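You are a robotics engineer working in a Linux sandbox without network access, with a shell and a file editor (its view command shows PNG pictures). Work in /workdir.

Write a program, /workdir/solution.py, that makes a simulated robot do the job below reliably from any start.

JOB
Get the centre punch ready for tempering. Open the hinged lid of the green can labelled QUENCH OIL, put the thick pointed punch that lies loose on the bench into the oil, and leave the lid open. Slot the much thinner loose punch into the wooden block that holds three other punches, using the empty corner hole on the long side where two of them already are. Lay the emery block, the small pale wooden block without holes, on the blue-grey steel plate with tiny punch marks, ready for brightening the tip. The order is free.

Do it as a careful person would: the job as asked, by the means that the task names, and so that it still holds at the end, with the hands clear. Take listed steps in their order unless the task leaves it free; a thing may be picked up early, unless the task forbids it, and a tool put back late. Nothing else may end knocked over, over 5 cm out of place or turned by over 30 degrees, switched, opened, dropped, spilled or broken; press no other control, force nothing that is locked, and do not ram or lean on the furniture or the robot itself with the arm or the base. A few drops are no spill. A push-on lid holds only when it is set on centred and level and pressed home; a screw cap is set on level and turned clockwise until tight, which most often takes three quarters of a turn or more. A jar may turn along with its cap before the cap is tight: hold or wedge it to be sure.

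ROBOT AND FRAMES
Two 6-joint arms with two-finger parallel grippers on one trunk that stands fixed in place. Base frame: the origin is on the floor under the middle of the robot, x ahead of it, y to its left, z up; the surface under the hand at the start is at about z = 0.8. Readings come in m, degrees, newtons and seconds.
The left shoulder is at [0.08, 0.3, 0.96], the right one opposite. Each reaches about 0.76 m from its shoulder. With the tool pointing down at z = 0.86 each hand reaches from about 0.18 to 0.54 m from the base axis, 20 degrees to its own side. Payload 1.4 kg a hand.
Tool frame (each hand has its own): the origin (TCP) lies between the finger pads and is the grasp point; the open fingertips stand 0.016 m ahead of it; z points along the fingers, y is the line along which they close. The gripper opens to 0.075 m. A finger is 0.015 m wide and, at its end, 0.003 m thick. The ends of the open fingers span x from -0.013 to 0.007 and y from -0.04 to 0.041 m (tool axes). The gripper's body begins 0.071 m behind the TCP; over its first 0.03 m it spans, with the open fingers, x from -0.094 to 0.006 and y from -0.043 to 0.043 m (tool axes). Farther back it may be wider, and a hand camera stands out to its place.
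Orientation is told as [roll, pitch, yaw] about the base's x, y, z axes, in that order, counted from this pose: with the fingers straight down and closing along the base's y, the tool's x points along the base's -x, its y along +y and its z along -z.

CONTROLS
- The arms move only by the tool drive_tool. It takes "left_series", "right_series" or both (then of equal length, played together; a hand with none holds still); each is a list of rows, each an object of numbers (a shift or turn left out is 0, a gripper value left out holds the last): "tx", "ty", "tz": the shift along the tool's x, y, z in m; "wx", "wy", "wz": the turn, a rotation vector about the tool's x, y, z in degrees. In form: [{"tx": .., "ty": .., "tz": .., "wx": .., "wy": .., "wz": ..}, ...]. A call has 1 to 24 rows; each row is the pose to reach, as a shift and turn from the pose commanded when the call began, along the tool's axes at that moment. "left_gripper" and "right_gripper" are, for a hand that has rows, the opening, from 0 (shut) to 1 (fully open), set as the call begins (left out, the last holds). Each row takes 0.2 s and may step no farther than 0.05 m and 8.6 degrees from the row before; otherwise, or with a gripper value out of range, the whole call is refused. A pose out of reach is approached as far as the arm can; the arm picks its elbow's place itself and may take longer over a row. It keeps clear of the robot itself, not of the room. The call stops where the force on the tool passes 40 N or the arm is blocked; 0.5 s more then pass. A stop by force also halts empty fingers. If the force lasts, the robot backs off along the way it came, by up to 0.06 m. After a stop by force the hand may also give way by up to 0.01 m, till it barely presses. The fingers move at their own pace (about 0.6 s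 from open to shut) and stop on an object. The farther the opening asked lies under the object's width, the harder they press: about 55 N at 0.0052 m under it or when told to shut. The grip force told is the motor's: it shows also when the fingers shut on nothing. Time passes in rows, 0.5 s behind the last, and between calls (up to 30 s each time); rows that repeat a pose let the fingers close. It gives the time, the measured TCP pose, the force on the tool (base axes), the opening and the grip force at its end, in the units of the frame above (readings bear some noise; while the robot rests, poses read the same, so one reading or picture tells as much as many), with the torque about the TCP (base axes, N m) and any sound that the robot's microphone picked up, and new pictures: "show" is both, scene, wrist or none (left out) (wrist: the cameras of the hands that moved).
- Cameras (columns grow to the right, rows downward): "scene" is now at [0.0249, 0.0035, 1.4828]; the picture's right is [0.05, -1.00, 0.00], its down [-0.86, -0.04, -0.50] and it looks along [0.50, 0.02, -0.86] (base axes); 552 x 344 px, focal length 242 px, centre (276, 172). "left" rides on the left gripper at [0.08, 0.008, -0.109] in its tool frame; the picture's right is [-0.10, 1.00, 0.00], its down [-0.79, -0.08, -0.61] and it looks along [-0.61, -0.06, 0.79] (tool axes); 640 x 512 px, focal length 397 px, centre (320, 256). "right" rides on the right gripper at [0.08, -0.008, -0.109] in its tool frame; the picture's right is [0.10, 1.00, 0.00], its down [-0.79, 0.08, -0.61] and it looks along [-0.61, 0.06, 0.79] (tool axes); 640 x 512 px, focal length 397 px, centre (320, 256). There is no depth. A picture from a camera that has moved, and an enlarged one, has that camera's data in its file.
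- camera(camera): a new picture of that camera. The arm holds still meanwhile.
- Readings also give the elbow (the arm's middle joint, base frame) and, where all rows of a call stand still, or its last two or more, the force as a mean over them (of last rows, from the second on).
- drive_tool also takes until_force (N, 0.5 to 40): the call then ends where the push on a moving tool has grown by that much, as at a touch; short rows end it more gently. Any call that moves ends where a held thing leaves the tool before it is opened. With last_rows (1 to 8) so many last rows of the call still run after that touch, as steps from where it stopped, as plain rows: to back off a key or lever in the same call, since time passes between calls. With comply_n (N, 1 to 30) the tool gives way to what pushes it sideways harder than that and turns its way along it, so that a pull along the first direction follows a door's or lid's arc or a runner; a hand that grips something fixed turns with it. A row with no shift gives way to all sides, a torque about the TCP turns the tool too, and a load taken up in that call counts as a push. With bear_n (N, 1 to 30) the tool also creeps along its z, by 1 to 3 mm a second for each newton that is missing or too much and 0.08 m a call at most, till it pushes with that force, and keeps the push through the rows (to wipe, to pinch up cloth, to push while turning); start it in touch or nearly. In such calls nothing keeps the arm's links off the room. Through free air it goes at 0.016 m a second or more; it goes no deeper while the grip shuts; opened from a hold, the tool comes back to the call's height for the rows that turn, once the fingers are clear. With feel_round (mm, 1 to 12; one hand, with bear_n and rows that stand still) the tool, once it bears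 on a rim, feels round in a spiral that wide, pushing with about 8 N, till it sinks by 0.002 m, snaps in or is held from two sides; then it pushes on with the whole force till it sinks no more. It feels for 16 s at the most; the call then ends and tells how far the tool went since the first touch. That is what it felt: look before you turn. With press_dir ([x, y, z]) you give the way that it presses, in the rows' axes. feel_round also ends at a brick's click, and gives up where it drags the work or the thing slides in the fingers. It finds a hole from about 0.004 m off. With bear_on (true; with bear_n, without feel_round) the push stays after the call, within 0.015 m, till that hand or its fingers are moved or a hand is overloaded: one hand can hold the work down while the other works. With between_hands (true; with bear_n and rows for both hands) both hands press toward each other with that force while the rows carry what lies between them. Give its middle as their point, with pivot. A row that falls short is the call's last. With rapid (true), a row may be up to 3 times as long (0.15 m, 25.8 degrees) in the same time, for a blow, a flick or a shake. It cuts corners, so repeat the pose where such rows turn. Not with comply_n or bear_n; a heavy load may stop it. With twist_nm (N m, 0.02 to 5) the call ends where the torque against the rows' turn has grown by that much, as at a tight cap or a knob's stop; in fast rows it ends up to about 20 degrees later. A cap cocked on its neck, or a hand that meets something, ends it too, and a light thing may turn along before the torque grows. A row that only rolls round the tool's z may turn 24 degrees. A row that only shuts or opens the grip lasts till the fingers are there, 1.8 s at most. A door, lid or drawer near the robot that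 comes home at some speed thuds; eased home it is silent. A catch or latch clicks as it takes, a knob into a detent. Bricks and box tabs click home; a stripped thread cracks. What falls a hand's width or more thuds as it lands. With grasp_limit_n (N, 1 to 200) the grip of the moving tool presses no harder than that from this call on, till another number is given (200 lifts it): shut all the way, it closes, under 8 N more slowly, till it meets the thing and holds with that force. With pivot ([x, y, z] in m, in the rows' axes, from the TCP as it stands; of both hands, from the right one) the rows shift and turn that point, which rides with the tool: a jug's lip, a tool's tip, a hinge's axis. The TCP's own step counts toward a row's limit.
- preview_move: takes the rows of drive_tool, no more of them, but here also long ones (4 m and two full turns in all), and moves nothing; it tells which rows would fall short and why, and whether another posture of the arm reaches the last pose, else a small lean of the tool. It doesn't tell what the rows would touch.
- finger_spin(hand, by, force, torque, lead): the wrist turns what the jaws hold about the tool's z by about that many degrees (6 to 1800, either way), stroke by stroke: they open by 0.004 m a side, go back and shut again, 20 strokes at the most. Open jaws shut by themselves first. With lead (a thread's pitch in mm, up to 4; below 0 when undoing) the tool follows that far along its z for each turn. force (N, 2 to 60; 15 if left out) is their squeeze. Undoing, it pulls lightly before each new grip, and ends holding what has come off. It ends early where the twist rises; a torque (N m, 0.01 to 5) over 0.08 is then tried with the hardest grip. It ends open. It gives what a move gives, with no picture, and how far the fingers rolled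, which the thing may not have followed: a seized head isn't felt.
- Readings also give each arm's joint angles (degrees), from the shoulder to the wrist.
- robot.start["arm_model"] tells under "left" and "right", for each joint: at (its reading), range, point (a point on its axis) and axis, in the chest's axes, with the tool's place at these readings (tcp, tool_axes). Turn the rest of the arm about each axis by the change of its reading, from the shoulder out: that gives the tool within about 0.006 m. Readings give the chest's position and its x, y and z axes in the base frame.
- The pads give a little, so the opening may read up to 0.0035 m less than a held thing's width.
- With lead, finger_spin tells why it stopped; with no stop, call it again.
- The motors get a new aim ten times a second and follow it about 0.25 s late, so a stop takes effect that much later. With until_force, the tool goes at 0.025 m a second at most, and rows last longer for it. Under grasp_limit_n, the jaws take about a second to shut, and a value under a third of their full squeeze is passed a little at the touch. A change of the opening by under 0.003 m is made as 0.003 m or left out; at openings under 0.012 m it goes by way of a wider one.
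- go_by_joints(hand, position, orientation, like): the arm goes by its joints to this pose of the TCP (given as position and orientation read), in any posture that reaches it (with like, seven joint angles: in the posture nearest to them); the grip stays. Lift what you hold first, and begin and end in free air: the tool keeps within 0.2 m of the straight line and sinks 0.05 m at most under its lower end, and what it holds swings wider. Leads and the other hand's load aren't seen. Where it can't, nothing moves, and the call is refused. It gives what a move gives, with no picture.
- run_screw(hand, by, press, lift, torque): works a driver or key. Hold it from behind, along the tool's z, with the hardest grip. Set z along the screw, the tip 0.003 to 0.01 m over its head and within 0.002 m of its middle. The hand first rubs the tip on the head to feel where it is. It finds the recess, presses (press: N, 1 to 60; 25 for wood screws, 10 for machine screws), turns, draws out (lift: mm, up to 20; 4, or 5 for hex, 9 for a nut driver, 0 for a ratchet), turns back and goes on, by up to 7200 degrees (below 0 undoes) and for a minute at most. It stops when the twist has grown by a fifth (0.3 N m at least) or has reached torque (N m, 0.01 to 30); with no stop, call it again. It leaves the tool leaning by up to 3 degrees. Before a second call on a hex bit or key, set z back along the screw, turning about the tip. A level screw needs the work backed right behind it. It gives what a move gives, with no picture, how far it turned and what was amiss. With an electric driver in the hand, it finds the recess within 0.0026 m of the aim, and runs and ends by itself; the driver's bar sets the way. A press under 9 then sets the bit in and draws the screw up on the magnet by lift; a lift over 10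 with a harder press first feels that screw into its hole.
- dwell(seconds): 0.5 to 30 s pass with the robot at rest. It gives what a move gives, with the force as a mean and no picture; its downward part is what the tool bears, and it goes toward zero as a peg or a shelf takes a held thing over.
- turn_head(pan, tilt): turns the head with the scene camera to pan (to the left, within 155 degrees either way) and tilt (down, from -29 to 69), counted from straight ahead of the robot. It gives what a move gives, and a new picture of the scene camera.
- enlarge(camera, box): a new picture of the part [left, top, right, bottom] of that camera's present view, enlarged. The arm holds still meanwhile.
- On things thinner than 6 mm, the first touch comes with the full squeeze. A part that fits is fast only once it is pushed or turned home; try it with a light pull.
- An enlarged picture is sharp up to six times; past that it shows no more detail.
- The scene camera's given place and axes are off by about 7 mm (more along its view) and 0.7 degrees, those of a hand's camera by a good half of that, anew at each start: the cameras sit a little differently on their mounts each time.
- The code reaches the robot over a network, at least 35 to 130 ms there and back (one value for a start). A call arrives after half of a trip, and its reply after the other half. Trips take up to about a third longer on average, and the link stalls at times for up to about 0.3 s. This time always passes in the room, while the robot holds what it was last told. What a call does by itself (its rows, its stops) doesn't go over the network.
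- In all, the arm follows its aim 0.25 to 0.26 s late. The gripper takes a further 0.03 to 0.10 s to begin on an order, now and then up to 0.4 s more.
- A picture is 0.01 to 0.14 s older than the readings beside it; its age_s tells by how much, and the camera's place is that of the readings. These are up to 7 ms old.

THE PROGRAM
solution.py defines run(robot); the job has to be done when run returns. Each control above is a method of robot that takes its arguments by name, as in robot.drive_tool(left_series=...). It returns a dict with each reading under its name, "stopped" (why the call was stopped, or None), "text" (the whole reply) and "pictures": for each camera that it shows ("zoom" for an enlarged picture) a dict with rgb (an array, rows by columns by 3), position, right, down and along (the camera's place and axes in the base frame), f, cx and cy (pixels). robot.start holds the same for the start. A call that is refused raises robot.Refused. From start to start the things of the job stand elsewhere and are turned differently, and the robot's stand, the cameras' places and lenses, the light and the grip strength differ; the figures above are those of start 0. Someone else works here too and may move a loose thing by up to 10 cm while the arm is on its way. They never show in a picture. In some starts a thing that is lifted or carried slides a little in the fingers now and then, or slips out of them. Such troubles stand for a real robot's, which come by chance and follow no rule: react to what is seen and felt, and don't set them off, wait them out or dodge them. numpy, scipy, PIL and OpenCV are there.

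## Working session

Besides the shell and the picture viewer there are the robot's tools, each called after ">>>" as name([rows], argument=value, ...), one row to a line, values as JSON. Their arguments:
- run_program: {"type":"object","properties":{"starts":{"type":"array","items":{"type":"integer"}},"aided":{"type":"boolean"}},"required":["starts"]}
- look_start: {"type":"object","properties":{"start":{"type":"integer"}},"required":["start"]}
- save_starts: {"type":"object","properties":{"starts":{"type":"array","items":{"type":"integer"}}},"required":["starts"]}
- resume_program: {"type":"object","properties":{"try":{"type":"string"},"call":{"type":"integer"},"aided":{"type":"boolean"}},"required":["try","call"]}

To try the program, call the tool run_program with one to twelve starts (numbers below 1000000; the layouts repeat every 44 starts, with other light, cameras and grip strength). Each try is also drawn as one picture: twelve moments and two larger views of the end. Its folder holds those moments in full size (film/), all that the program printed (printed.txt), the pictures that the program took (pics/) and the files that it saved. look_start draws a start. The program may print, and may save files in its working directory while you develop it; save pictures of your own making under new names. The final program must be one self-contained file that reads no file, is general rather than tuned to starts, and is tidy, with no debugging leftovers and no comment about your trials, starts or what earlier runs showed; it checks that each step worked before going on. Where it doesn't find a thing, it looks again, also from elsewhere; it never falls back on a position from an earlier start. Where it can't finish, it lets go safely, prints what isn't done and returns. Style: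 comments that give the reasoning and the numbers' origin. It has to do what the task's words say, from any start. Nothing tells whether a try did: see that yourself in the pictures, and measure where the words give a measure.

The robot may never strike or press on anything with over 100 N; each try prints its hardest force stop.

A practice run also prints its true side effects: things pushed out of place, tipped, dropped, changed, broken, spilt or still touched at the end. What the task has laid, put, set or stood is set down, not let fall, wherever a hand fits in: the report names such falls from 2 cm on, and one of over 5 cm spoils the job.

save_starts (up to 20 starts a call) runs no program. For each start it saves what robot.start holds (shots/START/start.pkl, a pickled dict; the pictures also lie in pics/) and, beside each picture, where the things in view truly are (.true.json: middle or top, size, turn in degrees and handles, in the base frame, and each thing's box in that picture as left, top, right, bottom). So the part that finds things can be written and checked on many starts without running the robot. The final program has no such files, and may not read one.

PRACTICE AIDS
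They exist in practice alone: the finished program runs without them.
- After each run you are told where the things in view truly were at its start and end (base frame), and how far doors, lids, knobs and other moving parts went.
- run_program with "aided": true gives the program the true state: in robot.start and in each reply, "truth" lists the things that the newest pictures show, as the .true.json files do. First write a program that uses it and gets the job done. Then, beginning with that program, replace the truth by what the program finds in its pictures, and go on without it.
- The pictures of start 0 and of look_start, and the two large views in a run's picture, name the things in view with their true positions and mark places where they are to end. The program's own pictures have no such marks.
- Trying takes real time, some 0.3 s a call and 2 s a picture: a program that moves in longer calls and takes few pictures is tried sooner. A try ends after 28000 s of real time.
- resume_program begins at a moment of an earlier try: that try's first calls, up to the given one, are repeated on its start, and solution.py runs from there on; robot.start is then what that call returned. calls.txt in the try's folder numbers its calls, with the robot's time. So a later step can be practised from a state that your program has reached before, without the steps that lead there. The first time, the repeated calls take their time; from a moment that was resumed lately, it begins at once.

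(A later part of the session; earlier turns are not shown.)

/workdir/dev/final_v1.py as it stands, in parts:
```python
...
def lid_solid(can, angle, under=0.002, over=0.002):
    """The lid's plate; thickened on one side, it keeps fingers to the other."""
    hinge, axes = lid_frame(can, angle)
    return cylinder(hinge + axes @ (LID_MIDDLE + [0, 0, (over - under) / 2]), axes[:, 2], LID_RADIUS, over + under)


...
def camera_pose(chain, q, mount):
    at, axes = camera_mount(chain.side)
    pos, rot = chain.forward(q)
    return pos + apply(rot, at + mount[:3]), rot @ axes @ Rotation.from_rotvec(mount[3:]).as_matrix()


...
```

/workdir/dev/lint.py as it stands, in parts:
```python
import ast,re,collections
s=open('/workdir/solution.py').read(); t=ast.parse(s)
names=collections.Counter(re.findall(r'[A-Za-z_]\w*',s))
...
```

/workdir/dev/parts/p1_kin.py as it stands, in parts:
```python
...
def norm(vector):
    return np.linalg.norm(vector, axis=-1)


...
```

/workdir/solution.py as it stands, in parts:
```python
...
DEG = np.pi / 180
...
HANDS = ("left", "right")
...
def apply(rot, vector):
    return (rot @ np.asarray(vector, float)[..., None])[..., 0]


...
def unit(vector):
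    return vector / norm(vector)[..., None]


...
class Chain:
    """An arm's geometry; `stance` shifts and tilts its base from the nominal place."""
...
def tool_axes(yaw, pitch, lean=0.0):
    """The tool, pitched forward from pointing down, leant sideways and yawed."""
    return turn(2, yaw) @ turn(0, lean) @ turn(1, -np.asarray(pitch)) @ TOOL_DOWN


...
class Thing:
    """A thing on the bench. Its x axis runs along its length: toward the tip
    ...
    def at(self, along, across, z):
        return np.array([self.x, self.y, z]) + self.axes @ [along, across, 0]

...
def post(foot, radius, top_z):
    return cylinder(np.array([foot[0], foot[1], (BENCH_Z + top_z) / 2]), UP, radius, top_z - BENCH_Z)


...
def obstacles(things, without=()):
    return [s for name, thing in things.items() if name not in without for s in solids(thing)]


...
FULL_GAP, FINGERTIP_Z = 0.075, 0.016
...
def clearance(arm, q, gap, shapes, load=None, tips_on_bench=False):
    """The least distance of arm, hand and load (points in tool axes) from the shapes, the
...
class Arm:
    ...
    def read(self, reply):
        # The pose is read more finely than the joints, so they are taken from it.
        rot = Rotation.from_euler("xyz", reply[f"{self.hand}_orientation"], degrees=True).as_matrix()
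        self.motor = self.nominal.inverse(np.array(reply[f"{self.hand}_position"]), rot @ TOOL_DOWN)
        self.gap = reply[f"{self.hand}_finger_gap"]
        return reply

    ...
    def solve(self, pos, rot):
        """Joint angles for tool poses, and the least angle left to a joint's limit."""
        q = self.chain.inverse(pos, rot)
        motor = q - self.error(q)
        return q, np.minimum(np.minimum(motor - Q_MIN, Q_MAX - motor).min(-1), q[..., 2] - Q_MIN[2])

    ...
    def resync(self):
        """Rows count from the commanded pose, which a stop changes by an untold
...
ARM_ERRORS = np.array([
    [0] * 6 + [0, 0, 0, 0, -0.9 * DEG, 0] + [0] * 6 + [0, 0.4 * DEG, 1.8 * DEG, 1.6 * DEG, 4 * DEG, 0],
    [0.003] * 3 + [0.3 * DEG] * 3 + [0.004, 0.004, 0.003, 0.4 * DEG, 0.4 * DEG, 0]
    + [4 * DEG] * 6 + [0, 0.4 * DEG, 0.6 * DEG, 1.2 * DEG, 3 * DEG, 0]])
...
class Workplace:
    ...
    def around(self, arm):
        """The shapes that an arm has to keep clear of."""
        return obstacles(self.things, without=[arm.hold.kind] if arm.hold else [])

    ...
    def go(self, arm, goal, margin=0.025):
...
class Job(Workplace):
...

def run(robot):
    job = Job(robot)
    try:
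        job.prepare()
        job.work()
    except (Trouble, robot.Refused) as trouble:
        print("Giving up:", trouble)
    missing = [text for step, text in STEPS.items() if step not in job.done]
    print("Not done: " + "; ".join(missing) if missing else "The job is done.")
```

```bash
cd /workdir; cat > dev/m_inspect.py <<'EOF'


def run(robot):
    """Practice only: from the end of a try, look down into the can and print the true state."""
    pics = {hand: robot.camera(camera=hand)["pictures"][hand] for hand in HANDS}
    reply = robot.camera(camera="scene")
    truth = {t["name"]: t for t in reply["truth"]}
    robot.start.update(robot.dwell(seconds=0.5))
    robot.start["pictures"] = pics
    job = Job(robot)
    lid, can = truth["quench can lid"], truth["oil quench can"]
    d = np.array(can["centre"][:2]) - lid["pivot"][:2]
    can = Thing("can", *can["centre"][:2], np.arctan2(d[1], d[0]), lid["now"] * DEG)
    r = truth["punch block"]
    job.things = {"can": can, "bench": Thing("bench", 0.31, r["centre"][1] - 0.23, 0.0, 0.52)}
    extra = [post(r["centre"], 0.09, 0.97)]
    job.around = lambda arm: obstacles(job.things) + extra
    rng, best = np.random.default_rng(0), None
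    for arm in job.arms.values():
        arm.mount, stance, arm.offset, arm.sag = np.split(ARM_ERRORS[0], 4)
        arm.chain = Chain(arm.hand, stance)
        arm.resync()
        n = 60000
        rot = tool_axes(rng.uniform(-2.3, 2.3, n), rng.uniform(-0.3, 1.5, n), rng.uniform(-0.6, 0.6, n))
        eye = can.at(0, 0, 0) + np.c_[rng.uniform(-0.12, 0.12, (n, 2)), rng.uniform(1.12, 1.36, n)]
        q, slack = arm.solve(eye - apply(rot, [0.08, 0, -0.109]), rot)
        look = unit(can.at(0, 0, 0.93) - eye)
        ok = (slack > 4 * DEG) & (q[:, 0] < 55 * DEG) & ((look * apply(rot, [-0.33, 0, 0.94])).sum(-1) > np.cos(14 * DEG))
        q, look = q[ok], look[ok]
        ok = clearance(arm, q, FULL_GAP, job.around(arm)) > 0.045
        q, look = q[ok], look[ok]
        if len(q):
            k = look[:, 2].argmin()
            if best is None or look[k, 2] < best[0]:
                best = look[k, 2], arm, q[k]
    print("steepness", best[0], best[1].hand)
    job.go(best[1], best[2], 0.045)
    reply = robot.camera(camera=best[1].hand)
    for t in reply["truth"]:
        if "punch" in t["name"] or "can" in t["name"]:
            print({k: t[k] for k in ("name", "centre", "top", "tilt", "foot_top_z", "now") if k in t})
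EOF
python3 - <<'EOF'
s=open('/workdir/dev/final_v1.py').read()
s=s[:s.index("\n\ndef run(robot):")]
open('/workdir/solution.py','w').write(s+open('/workdir/dev/m_inspect.py').read())
EOF
python3 -m py_compile solution.py && echo ok
```

```text
ok
```

>>> resume_program(try="025_start49", call=202, aided=true)

```text
start 49: the program crashed; ended at 390 s after 4 calls; force stops 0; side effects: none; picture: runs/026_start49/film.png
truly, at the start (base frame, m): quench can lid middle [0.596, 0.097, 0.986], turned to -0.0 degrees (shut 0.0, open 105.0); stout centre punch middle [0.338, -0.067, 0.811], turned -64.0 degrees; oil quench can middle [0.594, 0.098, 0.89], turned 75.0 degrees; medium pin punch middle [0.359, 0.192, 0.807], turned -110.0 degrees; second punch block hole top [0.438, 0.289, 0.812], turned -90.0 degrees; emery block middle [0.502, -0.215, 0.811], turned 153.0 degrees; scribed steel plate middle [0.676, -0.076, 0.806], turned -78.0 degrees; medium flat-nosed punch middle [0.48, 0.289, 0.877], turned -7.0 degrees; punch block middle [0.48, 0.31, 0.83], turned -90.0 degrees; short flat-nosed punch middle [0.522, 0.289, 0.872], turned -18.0 degrees; long flat-nosed punch middle [0.522, 0.331, 0.887], turned -17.0 degrees; punch drawer middle [0.47, 0.489, 0.692], slid to 0.0 (shut 0.0, open 0.33); abrasives drawer middle [0.47, -0.08, 0.692], slid to 0.0 (shut 0.0, open 0.33); wire brush middle [0.717, 0.409, 0.814], turned -86.0 degrees; forge gas knob middle [0.737, -0.288, 0.835], turned to 0.0 degrees (shut 0.0, open 160.0); rusty steel plate middle [0.71, -0.535, 0.805], turned -2.0 degrees
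truly, at the end (base frame, m): quench can lid middle [0.52, 0.119, 1.042], turned to 105.0 degrees (shut 0.0, open 105.0); oil quench can middle [0.594, 0.098, 0.89], turned 75.0 degrees; medium pin punch middle [0.435, 0.291, 0.872], turned 35.0 degrees; emery block middle [0.673, -0.074, 0.823], turned -128.0 degrees; scribed steel plate middle [0.676, -0.076, 0.806], turned -78.0 degrees; vice jaw middle [0.29, 0.875, 0.87], slid to 0.0 (shut 0.0, open 0.08); vice screw bar middle [0.215, 0.875, 0.846], turned to 0.0 degrees (shut 0.0, open 200.0)
truly, parts that move: quench can lid turns from 0 (shut) to 105 (open) degrees: -0 at the start, -0 to 105 on the way, 105 at the end; punch drawer slides from 0 (shut) to 330 (open) mm: 0 at the start, 0 to 0 on the way, 0 at the end; abrasives drawer slides from 0 (shut) to 330 (open) mm: 0 at the start, 0 to 0 on the way, 0 at the end; forge gas knob turns from 0 (shut) to 160 (open) degrees: 0 at the start, 0 to 0 on the way, 0 at the end; forge door turns from 0 (shut) to 110 (open) degrees: 0 at the start, 0 to 0 on the way, 0 at the end; bench grinder wheels turns from 0 (shut) to 180 (open) degrees: 0 at the start, 0 to 0 on the way, 0 at the end; vice jaw slides from 0 (shut) to 80 (open) mm: 0 at the start, 0 to 0 on the way, 0 at the end; vice screw bar turns from 0 (shut) to 200 (open) degrees: 0 at the start, 0 to 0 on the way, 0 at the end
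Traceback (most recent call last):
  File "solution.py", line 2038, in run
    r = truth["punch block"]
        ~~~~~^^^^^^^^^^^^^^^
KeyError: 'punch block'
```

```bash
cd /workdir; python3 - <<'EOF'
p='/workdir/dev/m_inspect.py'
t=open(p).read()
t=t.replace('r = truth["punch block"]','r = truth.get("punch block") or truth.get("medium pin punch") or truth["oil quench can"]').replace('post(r["centre"], 0.09, 0.97)','post(r["centre"], 0.14, 0.97)')
open(p,'w').write(t)
s=open('/workdir/dev/final_v1.py').read()
s=s[:s.index("\n\ndef run(robot):")]
open('/workdir/solution.py','w').write(s+t)
EOF
python3 -m py_compile solution.py && echo ok
```

```text
ok
```

>>> resume_program(try="025_start49", call=202, aided=true)

```text
start 49: the program crashed; ended at 392 s after 6 calls; force stops 0; side effects: none; picture: runs/027_start49/film.png
truly, at the start (base frame, m): quench can lid middle [0.596, 0.097, 0.986], turned to -0.0 degrees (shut 0.0, open 105.0); stout centre punch middle [0.338, -0.067, 0.811], turned -64.0 degrees; oil quench can middle [0.594, 0.098, 0.89], turned 75.0 degrees; medium pin punch middle [0.359, 0.192, 0.807], turned -110.0 degrees; second punch block hole top [0.438, 0.289, 0.812], turned -90.0 degrees; emery block middle [0.502, -0.215, 0.811], turned 153.0 degrees; scribed steel plate middle [0.676, -0.076, 0.806], turned -78.0 degrees; medium flat-nosed punch middle [0.48, 0.289, 0.877], turned -7.0 degrees; punch block middle [0.48, 0.31, 0.83], turned -90.0 degrees; short flat-nosed punch middle [0.522, 0.289, 0.872], turned -18.0 degrees; long flat-nosed punch middle [0.522, 0.331, 0.887], turned -17.0 degrees; punch drawer middle [0.47, 0.489, 0.692], slid to 0.0 (shut 0.0, open 0.33); abrasives drawer middle [0.47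, -0.08, 0.692], slid to 0.0 (shut 0.0, open 0.33); wire brush middle [0.717, 0.409, 0.814], turned -86.0 degrees; forge gas knob middle [0.737, -0.288, 0.835], turned to 0.0 degrees (shut 0.0, open 160.0); rusty steel plate middle [0.71, -0.535, 0.805], turned -2.0 degrees
truly, at the end (base frame, m): quench can lid middle [0.52, 0.119, 1.042], turned to 105.0 degrees (shut 0.0, open 105.0); oil quench can middle [0.594, 0.098, 0.89], turned 75.0 degrees; medium pin punch middle [0.435, 0.291, 0.872], turned 35.0 degrees; emery block middle [0.673, -0.074, 0.823], turned -128.0 degrees; scribed steel plate middle [0.676, -0.076, 0.806], turned -78.0 degrees; vice jaw middle [0.29, 0.875, 0.87], slid to 0.0 (shut 0.0, open 0.08); vice screw bar middle [0.215, 0.875, 0.846], turned to 0.0 degrees (shut 0.0, open 200.0)
truly, parts that move: quench can lid turns from 0 (shut) to 105 (open) degrees: -0 at the start, -0 to 105 on the way, 105 at the end; punch drawer slides from 0 (shut) to 330 (open) mm: 0 at the start, 0 to 0 on the way, 0 at the end; abrasives drawer slides from 0 (shut) to 330 (open) mm: 0 at the start, 0 to 0 on the way, 0 at the end; forge gas knob turns from 0 (shut) to 160 (open) degrees: 0 at the start, 0 to 0 on the way, 0 at the end; vice jaw slides from 0 (shut) to 80 (open) mm: 0 at the start, 0 to 0 on the way, 0 at the end; vice screw bar turns from 0 (shut) to 200 (open) degrees: 0 at the start, 0 to 0 on the way, 0 at the end
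Traceback (most recent call last):
  File "solution.py", line 2060, in run
    print("steepness", best[0], best[1].hand)
                       ~~~~^^^
TypeError: 'NoneType' object is not subscriptable
```

```bash
cd /workdir; cat > /tmp/v.py <<'EOF'
import sys, pickle, glob, types
sys.path.insert(0,'/workdir/dev')
from final_v1 import *
start=pickle.load(open(sorted(glob.glob('/workdir/shots/*/start.pkl'))[0],'rb'))
robot=types.SimpleNamespace(start=start)
job=Job(robot)
can=Thing("can",0.594,0.098,-15*DEG,105*DEG)
job.things={"can":can,"bench":Thing("bench",0.31,0.06,0,0.52)}
sh=obstacles(job.things)+[post((0.435,0.29),0.14,0.97)]
rng=np.random.default_rng(0)
for arm in job.arms.values():
    arm.mount, stance, arm.offset, arm.sag = np.split(ARM_ERRORS[0], 4)
    arm.chain = Chain(arm.hand, stance)
    n=300000
    rot = tool_axes(rng.uniform(-2.3, 2.3, n), rng.uniform(-0.3, 1.8, n), rng.uniform(-0.8, 0.8, n))
    eye = can.at(0, 0, 0) + np.c_[rng.uniform(-0.2, 0.2, (n, 2)), rng.uniform(1.08, 1.40, n)]
    q, slack = arm.solve(eye - apply(rot, [0.08, 0, -0.109]), rot)
    ok=(slack > 2 * DEG) & (q[:, 0] < 58 * DEG)
    q,eye=q[ok],eye[ok]
    tgt=can.at(0,0,0.95)
    pos,axes=camera_pose(arm.chain,q,arm.mount)
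    loc=((tgt-pos)[:,None]@axes)[:,0]
    px=loc[:,:2]/loc[:,2:]*397+[320,256]
    ok=(loc[:,2]>0)&(px[:,0]>60)&(px[:,0]<580)&(px[:,1]>40)&(px[:,1]<260)
    line=tgt+np.linspace(0,1,30)[:,None]*(pos-tgt)[:,None]
    ok&=lid_solid(can,can.detail)(line).min(1)>0.015
    q,pos=q[ok],pos[ok]
    c=clearance(arm,q,FULL_GAP,sh)
    for m in (0.03,0.045,0.06):
        st=unit(pos-tgt)[c>m,2]
        print(arm.hand,m,len(st),np.degrees(np.arcsin(st.max())) if len(st) else None)
EOF
python3 /tmp/v.py
```

```text
left 0.03 25 63.9426846358051
left 0.045 9 63.9426846358051
left 0.06 1 42.43048138603939
right 0.03 49 51.738372788706975
right 0.045 28 51.738372788706975
right 0.06 13 51.738372788706975
```

```bash
cd /workdir; python3 - <<'EOF'
p='/workdir/dev/m_inspect.py'
t=open(p).read()
a=t.index("        n = 60000"); b=t.index('    print("steepness"')
t=t[:a]+'''        n = 600000
        rot = tool_axes(rng.uniform(-2.3, 2.3, n), rng.uniform(-0.3, 1.8, n), rng.uniform(-0.8, 0.8, n))
        eye = can.at(0, 0, 0) + np.c_[rng.uniform(-0.2, 0.2, (n, 2)), rng.uniform(1.08, 1.40, n)]
        q, slack = arm.solve(eye - apply(rot, [0.08, 0, -0.109]), rot)
        q = q[(slack > 3 * DEG) & (q[:, 0] < 58 * DEG)]
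        tgt = can.at(0, 0, 0.95)
        pos, axes = camera_pose(arm.chain, q, arm.mount)
        loc = ((tgt - pos)[:, None] @ axes)[:, 0]
        px = loc[:, :2] / loc[:, 2:] * 397 + [320, 256]
        ok = (loc[:, 2] > 0) & (px[:, 0] > 60) & (px[:, 0] < 580) & (px[:, 1] > 40) & (px[:, 1] < 260)
        ok &= lid_solid(can, can.detail)(tgt + np.linspace(0, 1, 30)[:, None] * (pos - tgt)[:, None]).min(1) > 0.015
        q, look = q[ok], unit(tgt - pos[ok])
        ok = clearance(arm, q, FULL_GAP, job.around(arm)) > 0.04
        q, look = q[ok], look[ok]
        if len(q):
            k = look[:, 2].argmin()
            if best is None or look[k, 2] < best[0]:
                best = look[k, 2], arm, q[k]
'''+t[b:]
open(p,'w').write(t)
s=open('/workdir/dev/final_v1.py').read()
s=s[:s.index("\n\ndef run(robot):")]
open('/workdir/solution.py','w').write(s+t)
EOF
python3 -m py_compile solution.py && echo ok
```

```text
ok
```

>>> resume_program(try="025_start49", call=202, aided=true)

```text
start 49: the program ran to its end; ended at 400 s after 8 calls; force stops 0; side effects: none; picture: runs/028_start49/film.png
truly, at the start (base frame, m): quench can lid middle [0.596, 0.097, 0.986], turned to -0.0 degrees (shut 0.0, open 105.0); stout centre punch middle [0.338, -0.067, 0.811], turned -64.0 degrees; oil quench can middle [0.594, 0.098, 0.89], turned 75.0 degrees; medium pin punch middle [0.359, 0.192, 0.807], turned -110.0 degrees; second punch block hole top [0.438, 0.289, 0.812], turned -90.0 degrees; emery block middle [0.502, -0.215, 0.811], turned 153.0 degrees; scribed steel plate middle [0.676, -0.076, 0.806], turned -78.0 degrees; medium flat-nosed punch middle [0.48, 0.289, 0.877], turned -7.0 degrees; punch block middle [0.48, 0.31, 0.83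], turned -90.0 degrees; short flat-nosed punch middle [0.522, 0.289, 0.872], turned -18.0 degrees; long flat-nosed punch middle [0.522, 0.331, 0.887], turned -17.0 degrees; punch drawer middle [0.47, 0.489, 0.692], slid to 0.0 (shut 0.0, open 0.33); abrasives drawer middle [0.47, -0.08, 0.692], slid to 0.0 (shut 0.0, open 0.33); wire brush middle [0.717, 0.409, 0.814], turned -86.0 degrees; forge gas knob middle [0.737, -0.288, 0.835], turned to 0.0 degrees (shut 0.0, open 160.0); rusty steel plate middle [0.71, -0.535, 0.805], turned -2.0 degrees
truly, at the end (base frame, m): quench can lid middle [0.52, 0.119, 1.042], turned to 105.0 degrees (shut 0.0, open 105.0); oil quench can middle [0.594, 0.098, 0.89], turned 75.0 degrees; medium pin punch middle [0.435, 0.291, 0.872], turned 35.0 degrees; emery block middle [0.673, -0.074, 0.823], turned -128.0 degrees; scribed steel plate middle [0.676, -0.076, 0.806], turned -78.0 degrees; short flat-nosed punch middle [0.522, 0.289, 0.872], turned -24.0 degrees; medium flat-nosed punch middle [0.48, 0.289, 0.877], turned -36.0 degrees; long flat-nosed punch middle [0.522, 0.331, 0.887], turned -27.0 degrees; punch block middle [0.48, 0.31, 0.83], turned -90.0 degrees; wire brush middle [0.717, 0.409, 0.814], turned -86.0 degrees
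truly, parts that move: quench can lid turns from 0 (shut) to 105 (open) degrees: -0 at the start, -0 to 105 on the way, 105 at the end; punch drawer slides from 0 (shut) to 330 (open) mm: 0 at the start, 0 to 0 on the way, 0 at the end; abrasives drawer slides from 0 (shut) to 330 (open) mm: 0 at the start, 0 to 0 on the way, 0 at the end; forge gas knob turns from 0 (shut) to 160 (open) degrees: 0 at the start, 0 to 0 on the way, 0 at the end; vice jaw slides from 0 (shut) to 80 (open) mm: 0 at the start, 0 to 0 on the way, 0 at the end; vice screw bar turns from 0 (shut) to 200 (open) degrees: 0 at the start, 0 to 0 on the way, 0 at the end
steepness -0.9028573790004631 left
{'name': 'quench can lid', 'centre': [0.52, 0.119, 1.042], 'now': 105.0}
{'name': 'oil quench can', 'centre': [0.594, 0.098, 0.89], 'tilt': 0, 'foot_top_z': [0.8, 0.98]}
{'name': 'medium pin punch', 'centre': [0.435, 0.291, 0.872], 'tilt': 90, 'foot_top_z': [0.812, 0.932]}
{'name': 'short flat-nosed punch', 'centre': [0.522, 0.289, 0.872], 'tilt': 90, 'foot_top_z': [0.812, 0.932]}
{'name': 'medium flat-nosed punch', 'centre': [0.48, 0.289, 0.877], 'tilt': 90, 'foot_top_z': [0.812, 0.942]}
{'name': 'long flat-nosed punch', 'centre': [0.522, 0.331, 0.887], 'tilt': 90, 'foot_top_z': [0.812, 0.962]}
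{'name': 'punch block', 'centre': [0.48, 0.31, 0.83], 'tilt': 0, 'foot_top_z': [0.8, 0.86]}
```

```bash
cd /workdir; ls runs/028_start49/pics; python3 - <<'EOF'
from PIL import Image
import glob
f=sorted(glob.glob('/workdir/runs/028_start49/pics/*left.png'))[-1]
print(f)
Image.open(f).save('/tmp/in49.png')
EOF
```

```text
238_zoom.json
238_zoom.png
239_left.json
239_left.png
240_right.json
240_right.png
241_scene.json
241_scene.png
246_left.json
246_left.png
/workdir/runs/028_start49/pics/246_left.png
```

View /tmp/in49.png

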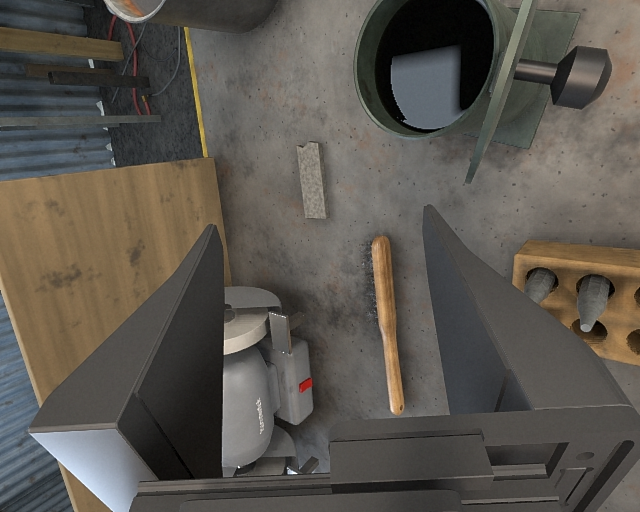

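```bash
cd /workdir; for s in 49 50 51 55 62 68; do echo "== $s"; grep -v enlarge runs/025_start$s/calls.txt | tail -13 | awk '{printf "%s:%s:%s ", $1, $2, substr($4,1,3)} END {print ""}'; done
cat > solution.py <<'EOF'
"""Practice only: print where the centre punch truly is at this moment of a try."""
import numpy as np


def run(robot):
    truth = {}
    for camera in ("left", "right", "scene"):
        truth.update({t["name"]: t for t in robot.camera(camera=camera)["truth"]})
    reply = robot.dwell(seconds=0.5)
    print("gaps", reply["left_finger_gap"], reply["right_finger_gap"])
    punch, can = truth.get("stout centre punch"), truth["oil quench can"]
    if punch:
        off = np.linalg.norm(np.subtract(punch["centre"], can["centre"])[:2])
        print("PUNCH off the can's axis", round(off, 4), "foot/top", punch["foot_top_z"], "tilt", punch["tilt"])
EOF
```

```text
== 49
181:358.5:cam 182:360.4:dri 183:361.4:dri 184:363.6:dri 185:369.5:dri 186:372.5:dri 187:375.5:dri 188:376.5:dri 189:378.7:dri 190:384.1:dri 191:385.9:dri 192:386.9:dri 193:387.7:go_ 
== 50
166:332.6:cam 167:334.5:dri 168:335.7:dri 169:337.9:dri 170:344.0:dri 171:348.3:dri 172:351.3:dri 173:352.3:dri 174:354.5:dri 175:360.6:dri 176:362.4:dri 177:363.4:dri 178:364.1:go_ 
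== 51
177:331.0:cam 178:332.9:dri 179:334.2:dri 180:336.4:dri 181:342.0:dri 182:345.6:dri 183:348.6:dri 184:349.6:dri 185:351.9:dri 186:357.3:dri 187:359.3:dri 188:360.3:dri 189:361.1:go_ 
== 55
179:355.9:cam 180:357.7:dri 181:359.2:dri 182:361.4:dri 183:367.3:dri 184:369.1:dri 185:372.1:dri 186:373.1:dri 187:375.3:dri 188:380.8:dri 189:382.2:dri 190:383.2:dri 191:384.1:go_ 
== 62
215:394.1:cam 216:396.0:dri 217:397.2:dri 218:399.4:dri 219:405.0:dri 220:408.0:dri 221:410.9:dri 222:411.9:dri 223:414.2:dri 224:419.6:dri 225:421.8:dri 226:422.8:dri 227:423.6:go_ 
== 68
170:325.1:cam 171:327.0:dri 172:328.2:dri 173:330.4:dri 174:336.1:dri 175:337.3:dri 176:340.3:dri 177:341.3:dri 178:343.5:dri 179:349.0:dri 180:351.0:dri 181:352.0:dri 182:352.8:go_ 
```

>>> resume_program(try="025_start49", call=187, aided=true)

```text
start 49: the program ran to its end; ended at 377 s after 4 calls; force stops 0; side effects: centre punch is still touched; picture: runs/029_start49/film.png
truly, at the start (base frame, m): quench can lid middle [0.596, 0.097, 0.986], turned to -0.0 degrees (shut 0.0, open 105.0); stout centre punch middle [0.338, -0.067, 0.811], turned -64.0 degrees; oil quench can middle [0.594, 0.098, 0.89], turned 75.0 degrees; medium pin punch middle [0.359, 0.192, 0.807], turned -110.0 degrees; second punch block hole top [0.438, 0.289, 0.812], turned -90.0 degrees; emery block middle [0.502, -0.215, 0.811], turned 153.0 degrees; scribed steel plate middle [0.676, -0.076, 0.806], turned -78.0 degrees; medium flat-nosed punch middle [0.48, 0.289, 0.877], turned -7.0 degrees; punch block middle [0.48, 0.31, 0.83], turned -90.0 degrees; short flat-nosed punch middle [0.522, 0.289, 0.872], turned -18.0 degrees; long flat-nosed punch middle [0.522, 0.331, 0.887],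 turned -17.0 degrees; punch drawer middle [0.47, 0.489, 0.692], slid to 0.0 (shut 0.0, open 0.33); abrasives drawer middle [0.47, -0.08, 0.692], slid to 0.0 (shut 0.0, open 0.33); wire brush middle [0.717, 0.409, 0.814], turned -86.0 degrees; forge gas knob middle [0.737, -0.288, 0.835], turned to 0.0 degrees (shut 0.0, open 160.0); rusty steel plate middle [0.71, -0.535, 0.805], turned -2.0 degrees
truly, at the end (base frame, m): quench can lid middle [0.52, 0.118, 1.042], turned to 105.0 degrees (shut 0.0, open 105.0); stout centre punch middle [0.592, 0.098, 0.975], turned -45.0 degrees; oil quench can middle [0.594, 0.098, 0.89], turned 75.0 degrees; medium pin punch middle [0.435, 0.291, 0.872], turned 35.0 degrees; emery block middle [0.673, -0.074, 0.823], turned -128.0 degrees; scribed steel plate middle [0.676, -0.076, 0.806], turned -78.0 degrees; short flat-nosed punch middle [0.522, 0.289, 0.872], turned -24.0 degrees; medium flat-nosed punch middle [0.48, 0.289, 0.877], turned -36.0 degrees; long flat-nosed punch middle [0.522, 0.331, 0.887], turned -27.0 degrees; punch block middle [0.48, 0.31, 0.83], turned -90.0 degrees; vice jaw middle [0.29, 0.875, 0.87], slid to 0.0 (shut 0.0, open 0.08); vice screw bar middle [0.215, 0.875, 0.846], turned to 0.0 degrees (shut 0.0, open 200.0); wire brush middle [0.717, 0.409, 0.814], turned -86.0 degrees; abrasives drawer middle [0.47, -0.08, 0.692], slid to 0.0 (shut 0.0, open 0.33); water quench pot middle [0.935, -0.095, 0.883], turned -70.0 degrees; forge gas knob middle [0.737, -0.288, 0.835], turned to 0.0 degrees (shut 0.0, open 160.0)
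truly, parts that move: quench can lid turns from 0 (shut) to 105 (open) degrees: -0 at the start, -0 to 105 on the way, 105 at the end; punch drawer slides from 0 (shut) to 330 (open) mm: 0 at the start, 0 to 0 on the way, 0 at the end; abrasives drawer slides from 0 (shut) to 330 (open) mm: 0 at the start, 0 to 0 on the way, 0 at the end; forge gas knob turns from 0 (shut) to 160 (open) degrees: 0 at the start, 0 to 0 on the way, 0 at the end; forge door turns from 0 (shut) to 110 (open) degrees: 0 at the start, 0 to 0 on the way, 0 at the end; bench grinder wheels turns from 0 (shut) to 180 (open) degrees: 0 at the start, 0 to 0 on the way, 0 at the end; vice jaw slides from 0 (shut) to 80 (open) mm: 0 at the start, 0 to 0 on the way, 0 at the end; vice screw bar turns from 0 (shut) to 200 (open) degrees: 0 at the start, 0 to 0 on the way, 0 at the end
gaps 0.075 0.0214
PUNCH off the can's axis 0.002 foot/top [0.917, 1.033] tilt 90
```

>>> resume_program(try="025_start50", call=172, aided=true)

```text
start 50: the program ran to its end; ended at 353 s after 4 calls; force stops 0; side effects: centre punch is still touched; picture: runs/030_start50/film.png
truly, at the start (base frame, m): quench can lid middle [0.55, -0.043, 0.986], turned to -0.0 degrees (shut 0.0, open 105.0); stout centre punch middle [0.432, -0.197, 0.811], turned 130.0 degrees; oil quench can middle [0.549, -0.045, 0.89], turned 158.0 degrees; medium pin punch middle [0.421, -0.012, 0.807], turned -119.0 degrees; second punch block hole top [0.538, 0.089, 0.812], turned -90.0 degrees; emery block middle [0.452, -0.351, 0.811], turned 52.0 degrees; scribed steel plate middle [0.742, -0.164, 0.806], turned -170.0 degrees; abrasives drawer middle [0.57, -0.28, 0.692], slid to 0.0 (shut 0.0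, open 0.33); punch drawer middle [0.57, 0.289, 0.692], slid to 0.0 (shut 0.0, open 0.33); punch block middle [0.58, 0.11, 0.83], turned -90.0 degrees; medium flat-nosed punch middle [0.58, 0.089, 0.877], turned -7.0 degrees; long flat-nosed punch middle [0.622, 0.131, 0.887], turned -17.0 degrees; short flat-nosed punch middle [0.622, 0.089, 0.872], turned -18.0 degrees; felt wax pad middle [0.68, 0.54, 0.813]; beeswax tin middle [0.75, 0.45, 0.811], turned -90.0 degrees; wire brush middle [0.817, 0.209, 0.814], turned -86.0 degrees
truly, at the end (base frame, m): quench can lid middle [0.52, -0.117, 1.042], turned to 105.0 degrees (shut 0.0, open 105.0); stout centre punch middle [0.546, -0.045, 0.971], turned 178.0 degrees; oil quench can middle [0.549, -0.045, 0.89], turned 158.0 degrees; medium pin punch middle [0.53, 0.091, 0.871], turned 159.0 degrees; second punch block hole top [0.538, 0.089, 0.812], turned -90.0 degrees; emery block middle [0.74, -0.167, 0.823], turned 10.0 degrees; scribed steel plate middle [0.742, -0.164, 0.806], turned -170.0 degrees; medium flat-nosed punch middle [0.58, 0.089, 0.877], turned -23.0 degrees; short flat-nosed punch middle [0.622, 0.089, 0.872], turned -39.0 degrees; long flat-nosed punch middle [0.622, 0.131, 0.887], turned -49.0 degrees; punch block middle [0.58, 0.11, 0.83], turned -90.0 degrees; vice screw bar middle [0.315, 0.675, 0.846], turned to 0.0 degrees (shut 0.0, open 200.0); vice jaw middle [0.39, 0.675, 0.87], slid to 0.0 (shut 0.0, open 0.08); abrasives drawer middle [0.57, -0.28, 0.692], slid to 0.0 (shut 0.0, open 0.33); wire brush middle [0.817, 0.209, 0.814], turned -86.0 degrees; rubbing stone middle [0.93, 0.007, 0.805], turned -87.0 degrees
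truly, parts that move: quench can lid turns from 0 (shut) to 105 (open) degrees: -0 at the start, -0 to 105 on the way, 105 at the end; abrasives drawer slides from 0 (shut) to 330 (open) mm: 0 at the start, 0 to 0 on the way, 0 at the end; punch drawer slides from 0 (shut) to 330 (open) mm: 0 at the start, 0 to 0 on the way, 0 at the end; forge door turns from 0 (shut) to 110 (open) degrees: 0 at the start, 0 to 0 on the way, 0 at the end; vice screw bar turns from 0 (shut) to 200 (open) degrees: 0 at the start, 0 to 0 on the way, 0 at the end; vice jaw slides from 0 (shut) to 80 (open) mm: 0 at the start, 0 to 0 on the way, 0 at the end
gaps 0.0746 0.0214
PUNCH off the can's axis 0.003 foot/top [0.912, 1.029] tilt 87
```

>>> resume_program(try="025_start51", call=183, aided=true)

```text
start 51: the program ran to its end; ended at 350 s after 4 calls; force stops 0; side effects: centre punch is still touched; picture: runs/031_start51/film.png
truly, at the start (base frame, m): quench can lid middle [0.738, 0.072, 0.986], turned to -0.0 degrees (shut 0.0, open 105.0); stout centre punch middle [0.443, -0.084, 0.811], turned -26.0 degrees; oil quench can middle [0.738, 0.074, 0.89], turned -3.0 degrees; medium pin punch middle [0.505, 0.061, 0.807], turned -116.0 degrees; second punch block hole top [0.538, 0.239, 0.812], turned -90.0 degrees; emery block middle [0.633, -0.273, 0.811], turned -37.0 degrees; scribed steel plate middle [0.642, -0.087, 0.806], turned -175.0 degrees; medium flat-nosed punch middle [0.58, 0.239, 0.877], turned -7.0 degrees; punch block middle [0.58, 0.26, 0.83], turned -90.0 degrees; long flat-nosed punch middle [0.622, 0.281, 0.887], turned -17.0 degrees; short flat-nosed punch middle [0.622, 0.239, 0.872], turned -18.0 degrees; punch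 drawer middle [0.57, 0.439, 0.692], slid to 0.0 (shut 0.0, open 0.33); abrasives drawer middle [0.57, -0.13, 0.692], slid to 0.0 (shut 0.0, open 0.33); wire brush middle [0.817, 0.359, 0.814], turned -86.0 degrees; forge gas knob middle [0.837, -0.338, 0.835], turned to 0.0 degrees (shut 0.0, open 160.0)
truly, at the end (base frame, m): quench can lid middle [0.742, 0.151, 1.042], turned to 105.0 degrees (shut 0.0, open 105.0); stout centre punch middle [0.724, 0.071, 0.97], turned 31.0 degrees; oil quench can middle [0.738, 0.074, 0.89], turned -3.0 degrees; medium pin punch middle [0.535, 0.236, 0.872], turned 116.0 degrees; second punch block hole top [0.538, 0.239, 0.812], turned -90.0 degrees; scribed steel plate middle [0.642, -0.087, 0.806], turned -175.0 degrees; short flat-nosed punch middle [0.622, 0.239, 0.872], turned -47.0 degrees; medium flat-nosed punch middle [0.58, 0.239, 0.877], turned -26.0 degrees; long flat-nosed punch middle [0.622, 0.281, 0.887], turned -33.0 degrees; punch block middle [0.58, 0.26, 0.83], turned -90.0 degrees; rubbing stone middle [0.93, 0.157, 0.805], turned -87.0 degrees; vice screw bar middle [0.315, 0.825, 0.846], turned to 0.0 degrees (shut 0.0, open 200.0); vice jaw middle [0.39, 0.825, 0.87], slid to 0.0 (shut 0.0, open 0.08); wire brush middle [0.817, 0.359, 0.814], turned -86.0 degrees; abrasives drawer middle [0.57, -0.13, 0.692], slid to 0.0 (shut 0.0, open 0.33); water quench pot middle [1.035, -0.145, 0.883], turned -70.0 degrees
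truly, parts that move: quench can lid turns from 0 (shut) to 105 (open) degrees: -0 at the start, -0 to 105 on the way, 105 at the end; punch drawer slides from 0 (shut) to 330 (open) mm: 0 at the start, 0 to 0 on the way, 0 at the end; abrasives drawer slides from 0 (shut) to 330 (open) mm: 0 at the start, 0 to 0 on the way, 0 at the end; forge gas knob turns from 0 (shut) to 160 (open) degrees: 0 at the start, 0 to 0 on the way, 0 at the end; vice screw bar turns from 0 (shut) to 200 (open) degrees: 0 at the start, 0 to 0 on the way, 0 at the end; vice jaw slides from 0 (shut) to 80 (open) mm: 0 at the start, 0 to 0 on the way, 0 at the end; forge door turns from 0 (shut) to 110 (open) degrees: 0 at the start, 0 to 0 on the way, 0 at the end
gaps 0.0748 0.0196
PUNCH off the can's axis 0.0143 foot/top [0.912, 1.028] tilt 113
```

>>> resume_program(try="025_start55", call=185, aided=true)

```text
start 55: the program ran to its end; ended at 374 s after 4 calls; force stops 0; side effects: centre punch is still touched; picture: runs/032_start55/film.png
truly, at the start (base frame, m): quench can lid middle [0.6, 0.042, 0.986], turned to -0.0 degrees (shut 0.0, open 105.0); stout centre punch middle [0.381, -0.149, 0.811], turned -109.0 degrees; oil quench can middle [0.598, 0.043, 0.89], turned 53.0 degrees; medium pin punch middle [0.387, 0.072, 0.807], turned 178.0 degrees; second punch block hole top [0.488, 0.189, 0.812], turned -90.0 degrees; emery block middle [0.586, -0.309, 0.811], turned 107.0 degrees; scribed steel plate middle [0.715, -0.238, 0.806], turned -97.0 degrees; punch block middle [0.53, 0.21, 0.83], turned -90.0 degrees; medium flat-nosed punch middle [0.53, 0.189, 0.877], turned -7.0 degrees; long flat-nosed punch middle [0.572, 0.231, 0.887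], turned -17.0 degrees; short flat-nosed punch middle [0.572, 0.189, 0.872], turned -18.0 degrees; punch drawer middle [0.52, 0.389, 0.692], slid to 0.0 (shut 0.0, open 0.33); abrasives drawer middle [0.52, -0.18, 0.692], slid to 0.0 (shut 0.0, open 0.33); wire brush middle [0.767, 0.309, 0.814], turned -86.0 degrees; beeswax tin middle [0.7, 0.55, 0.811], turned -90.0 degrees; forge gas knob middle [0.787, -0.388, 0.835], turned to 0.0 degrees (shut 0.0, open 160.0)
truly, at the end (base frame, m): quench can lid middle [0.537, 0.09, 1.042], turned to 105.0 degrees (shut 0.0, open 105.0); stout centre punch middle [0.596, 0.042, 0.98], turned -108.0 degrees; oil quench can middle [0.598, 0.043, 0.89], turned 53.0 degrees; medium pin punch middle [0.48, 0.18, 0.872], turned -121.0 degrees; second punch block hole top [0.488, 0.189, 0.812], turned -90.0 degrees; emery block middle [0.71, -0.24, 0.823], turned -136.0 degrees; scribed steel plate middle [0.715, -0.238, 0.806], turned -97.0 degrees; short flat-nosed punch middle [0.572, 0.189, 0.872], turned -27.0 degrees; medium flat-nosed punch middle [0.53, 0.189, 0.877], turned -45.0 degrees; long flat-nosed punch middle [0.572, 0.231, 0.887], turned -41.0 degrees; punch block middle [0.53, 0.21, 0.83], turned -90.0 degrees; vice screw bar middle [0.265, 0.775, 0.846], turned to 0.0 degrees (shut 0.0, open 200.0); vice jaw middle [0.34, 0.775, 0.87], slid to 0.0 (shut 0.0, open 0.08); wire brush middle [0.767, 0.309, 0.814], turned -86.0 degrees; rubbing stone middle [0.88, 0.107, 0.805], turned -87.0 degrees; abrasives drawer middle [0.52, -0.18, 0.692], slid to 0.0 (shut 0.0, open 0.33)
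truly, parts that move: quench can lid turns from 0 (shut) to 105 (open) degrees: -0 at the start, -0 to 105 on the way, 105 at the end; punch drawer slides from 0 (shut) to 330 (open) mm: 0 at the start, 0 to 0 on the way, 0 at the end; abrasives drawer slides from 0 (shut) to 330 (open) mm: 0 at the start, 0 to 0 on the way, 0 at the end; forge gas knob turns from 0 (shut) to 160 (open) degrees: 0 at the start, 0 to 0 on the way, 0 at the end; vice screw bar turns from 0 (shut) to 200 (open) degrees: 0 at the start, 0 to 0 on the way, 0 at the end; vice jaw slides from 0 (shut) to 80 (open) mm: 0 at the start, 0 to 0 on the way, 0 at the end; forge door turns from 0 (shut) to 110 (open) degrees: 0 at the start, 0 to 0 on the way, 0 at the end
gaps 0.075 0.0217
PUNCH off the can's axis 0.0022 foot/top [0.922, 1.038] tilt 89
```

>>> resume_program(try="025_start62", call=221, aided=true)

```text
start 62: the program ran to its end; ended at 412 s after 4 calls; force stops 0; side effects: centre punch is still touched; picture: runs/033_start62/film.png
truly, at the start (base frame, m): quench can lid middle [0.608, 0.103, 0.986], turned to -0.0 degrees (shut 0.0, open 105.0); stout centre punch middle [0.4, 0.006, 0.811], turned -59.0 degrees; oil quench can middle [0.61, 0.103, 0.89], turned -90.0 degrees; medium pin punch middle [0.393, 0.242, 0.807], turned 26.0 degrees; second punch block hole top [0.488, 0.239, 0.812], turned -90.0 degrees; emery block middle [0.388, -0.218, 0.811], turned 130.0 degrees; scribed steel plate middle [0.736, -0.172, 0.806], turned 34.0 degrees; medium flat-nosed punch middle [0.53, 0.239, 0.877], turned -7.0 degrees; punch block middle [0.53, 0.26, 0.83], turned -90.0 degrees; long flat-nosed punch middle [0.572, 0.281, 0.887],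 turned -17.0 degrees; short flat-nosed punch middle [0.572, 0.239, 0.872], turned -18.0 degrees; punch drawer middle [0.52, 0.439, 0.692], slid to 0.0 (shut 0.0, open 0.33); abrasives drawer middle [0.52, -0.13, 0.692], slid to 0.0 (shut 0.0, open 0.33); wire brush middle [0.767, 0.359, 0.814], turned -86.0 degrees; forge gas knob middle [0.787, -0.338, 0.835], turned to 0.0 degrees (shut 0.0, open 160.0)
truly, at the end (base frame, m): quench can lid middle [0.687, 0.104, 1.042], turned to 105.0 degrees (shut 0.0, open 105.0); stout centre punch middle [0.613, 0.107, 0.978], turned -3.0 degrees; oil quench can middle [0.61, 0.103, 0.89], turned -90.0 degrees; medium pin punch middle [0.483, 0.239, 0.872], turned 54.0 degrees; second punch block hole top [0.488, 0.239, 0.812], turned -90.0 degrees; emery block middle [0.742, -0.168, 0.823], turned -156.0 degrees; scribed steel plate middle [0.736, -0.172, 0.806], turned 34.0 degrees; short flat-nosed punch middle [0.572, 0.239, 0.872], turned -47.0 degrees; medium flat-nosed punch middle [0.53, 0.239, 0.877], turned -41.0 degrees; long flat-nosed punch middle [0.572, 0.281, 0.887], turned -31.0 degrees; punch block middle [0.53, 0.26, 0.83], turned -90.0 degrees; vice screw bar middle [0.265, 0.825, 0.846], turned to 0.0 degrees (shut 0.0, open 200.0); vice jaw middle [0.34, 0.825, 0.87], slid to 0.0 (shut 0.0, open 0.08); wire brush middle [0.767, 0.359, 0.814], turned -86.0 degrees; abrasives drawer middle [0.52, -0.13, 0.692], slid to 0.0 (shut 0.0, open 0.33)
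truly, parts that move: quench can lid turns from 0 (shut) to 105 (open) degrees: -0 at the start, -0 to 105 on the way, 105 at the end; punch drawer slides from 0 (shut) to 330 (open) mm: 0 at the start, 0 to 0 on the way, 0 at the end; abrasives drawer slides from 0 (shut) to 330 (open) mm: 0 at the start, 0 to 0 on the way, 0 at the end; forge gas knob turns from 0 (shut) to 160 (open) degrees: 0 at the start, 0 to 0 on the way, 0 at the end; forge door turns from 0 (shut) to 110 (open) degrees: 0 at the start, 0 to 0 on the way, 0 at the end; vice screw bar turns from 0 (shut) to 200 (open) degrees: 0 at the start, 0 to 0 on the way, 0 at the end; vice jaw slides from 0 (shut) to 80 (open) mm: 0 at the start, 0 to 0 on the way, 0 at the end
gaps 0.075 0.0213
PUNCH off the can's axis 0.005 foot/top [0.92, 1.037] tilt 94
```

>>> resume_program(try="025_start68", call=176, aided=true)

```text
start 68: the program ran to its end; ended at 342 s after 4 calls; force stops 0; side effects: centre punch is still touched; picture: runs/034_start68/film.png
truly, at the start (base frame, m): quench can lid middle [0.627, 0.111, 0.986], turned to -0.0 degrees (shut 0.0, open 105.0); stout centre punch middle [0.33, -0.093, 0.811], turned 178.0 degrees; oil quench can middle [0.629, 0.111, 0.89], turned -102.0 degrees; medium pin punch middle [0.332, 0.214, 0.807], turned 95.0 degrees; second punch block hole top [0.438, 0.289, 0.812], turned -90.0 degrees; emery block middle [0.468, -0.106, 0.811], turned -7.0 degrees; scribed steel plate middle [0.609, -0.168, 0.806], turned 72.0 degrees; medium flat-nosed punch middle [0.48, 0.289, 0.877], turned -7.0 degrees; punch block middle [0.48, 0.31, 0.83], turned -90.0 degrees; short flat-nosed punch middle [0.522, 0.289, 0.872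], turned -18.0 degrees; long flat-nosed punch middle [0.522, 0.331, 0.887], turned -17.0 degrees; punch drawer middle [0.47, 0.489, 0.692], slid to 0.0 (shut 0.0, open 0.33); abrasives drawer middle [0.47, -0.08, 0.692], slid to 0.0 (shut 0.0, open 0.33); wire brush middle [0.717, 0.409, 0.814], turned -86.0 degrees; forge gas knob middle [0.737, -0.288, 0.835], turned to 0.0 degrees (shut 0.0, open 160.0); forge door middle [0.808, -0.345, 0.982], turned to 0.0 degrees (shut 0.0, open 110.0)
truly, at the end (base frame, m): quench can lid middle [0.705, 0.095, 1.042], turned to 105.0 degrees (shut 0.0, open 105.0); stout centre punch middle [0.629, 0.111, 0.974], turned 10.0 degrees; oil quench can middle [0.629, 0.111, 0.89], turned -102.0 degrees; medium pin punch middle [0.433, 0.293, 0.872], turned 17.0 degrees; second punch block hole top [0.438, 0.289, 0.812], turned -90.0 degrees; emery block middle [0.608, -0.167, 0.823], turned 62.0 degrees; short flat-nosed punch middle [0.522, 0.289, 0.872], turned -17.0 degrees; medium flat-nosed punch middle [0.48, 0.289, 0.877], turned -23.0 degrees; long flat-nosed punch middle [0.522, 0.331, 0.887], turned -30.0 degrees; punch block middle [0.48, 0.31, 0.83], turned -90.0 degrees; rubbing stone middle [0.83, 0.207, 0.805], turned -87.0 degrees; wire brush middle [0.717, 0.409, 0.814], turned -86.0 degrees; vice jaw middle [0.29, 0.875, 0.87], slid to 0.0 (shut 0.0, open 0.08); vice screw bar middle [0.215, 0.875, 0.846], turned to 0.0 degrees (shut 0.0, open 200.0); abrasives drawer middle [0.47, -0.08, 0.692], slid to 0.0 (shut 0.0, open 0.33); water quench pot middle [0.935, -0.095, 0.883], turned -70.0 degrees
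truly, parts that move: quench can lid turns from 0 (shut) to 105 (open) degrees: -0 at the start, -0 to 105 on the way, 105 at the end; punch drawer slides from 0 (shut) to 330 (open) mm: 0 at the start, 0 to 0 on the way, 0 at the end; abrasives drawer slides from 0 (shut) to 330 (open) mm: 0 at the start, 0 to 0 on the way, 0 at the end; forge gas knob turns from 0 (shut) to 160 (open) degrees: 0 at the start, 0 to 0 on the way, 0 at the end; forge door turns from 0 (shut) to 110 (open) degrees: 0 at the start, 0 to 0 on the way, 0 at the end; bench grinder switch turns from -7 (shut) to 7 (open) degrees: -7 at the start, -7 to -7 on the way, -7 at the end; vice jaw slides from 0 (shut) to 80 (open) mm: 0 at the start, 0 to 0 on the way, 0 at the end; vice screw bar turns from 0 (shut) to 200 (open) degrees: 0 at the start, 0 to 0 on the way, 0 at the end
gaps 0.0749 0.0213
PUNCH off the can's axis 0.0 foot/top [0.915, 1.033] tilt 93
```

```bash
cd /workdir; cp dev/final_v1.py solution.py; python3 dev/lint.py; ls runs | sed 's/.*start//' | sort -n | uniq | tr '\n' ' '; echo; ls shots | sort -n | tr '\n' ' '
```

```text
unused def __getitem__
undefined set()
attr never read set()
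0 1 2 3 4 5 6 7 8 9 10 11 12 13 14 15 16 17 18 19 20 21 22 23 24 25 26 27 28 29 30 31 32 33 34 35 36 37 38 39 40 41 42 43 47 48 49 50 51 52 53 54 55 62 68 73 
0 1 2 3 4 5 6 7 8 9 10 11 12 13 14 15 16 17 18 19 20 21 22 23 24 25 26 27 28 29 30 31 32 33 34 35 36 37 38 39 40 41 42 43 
```

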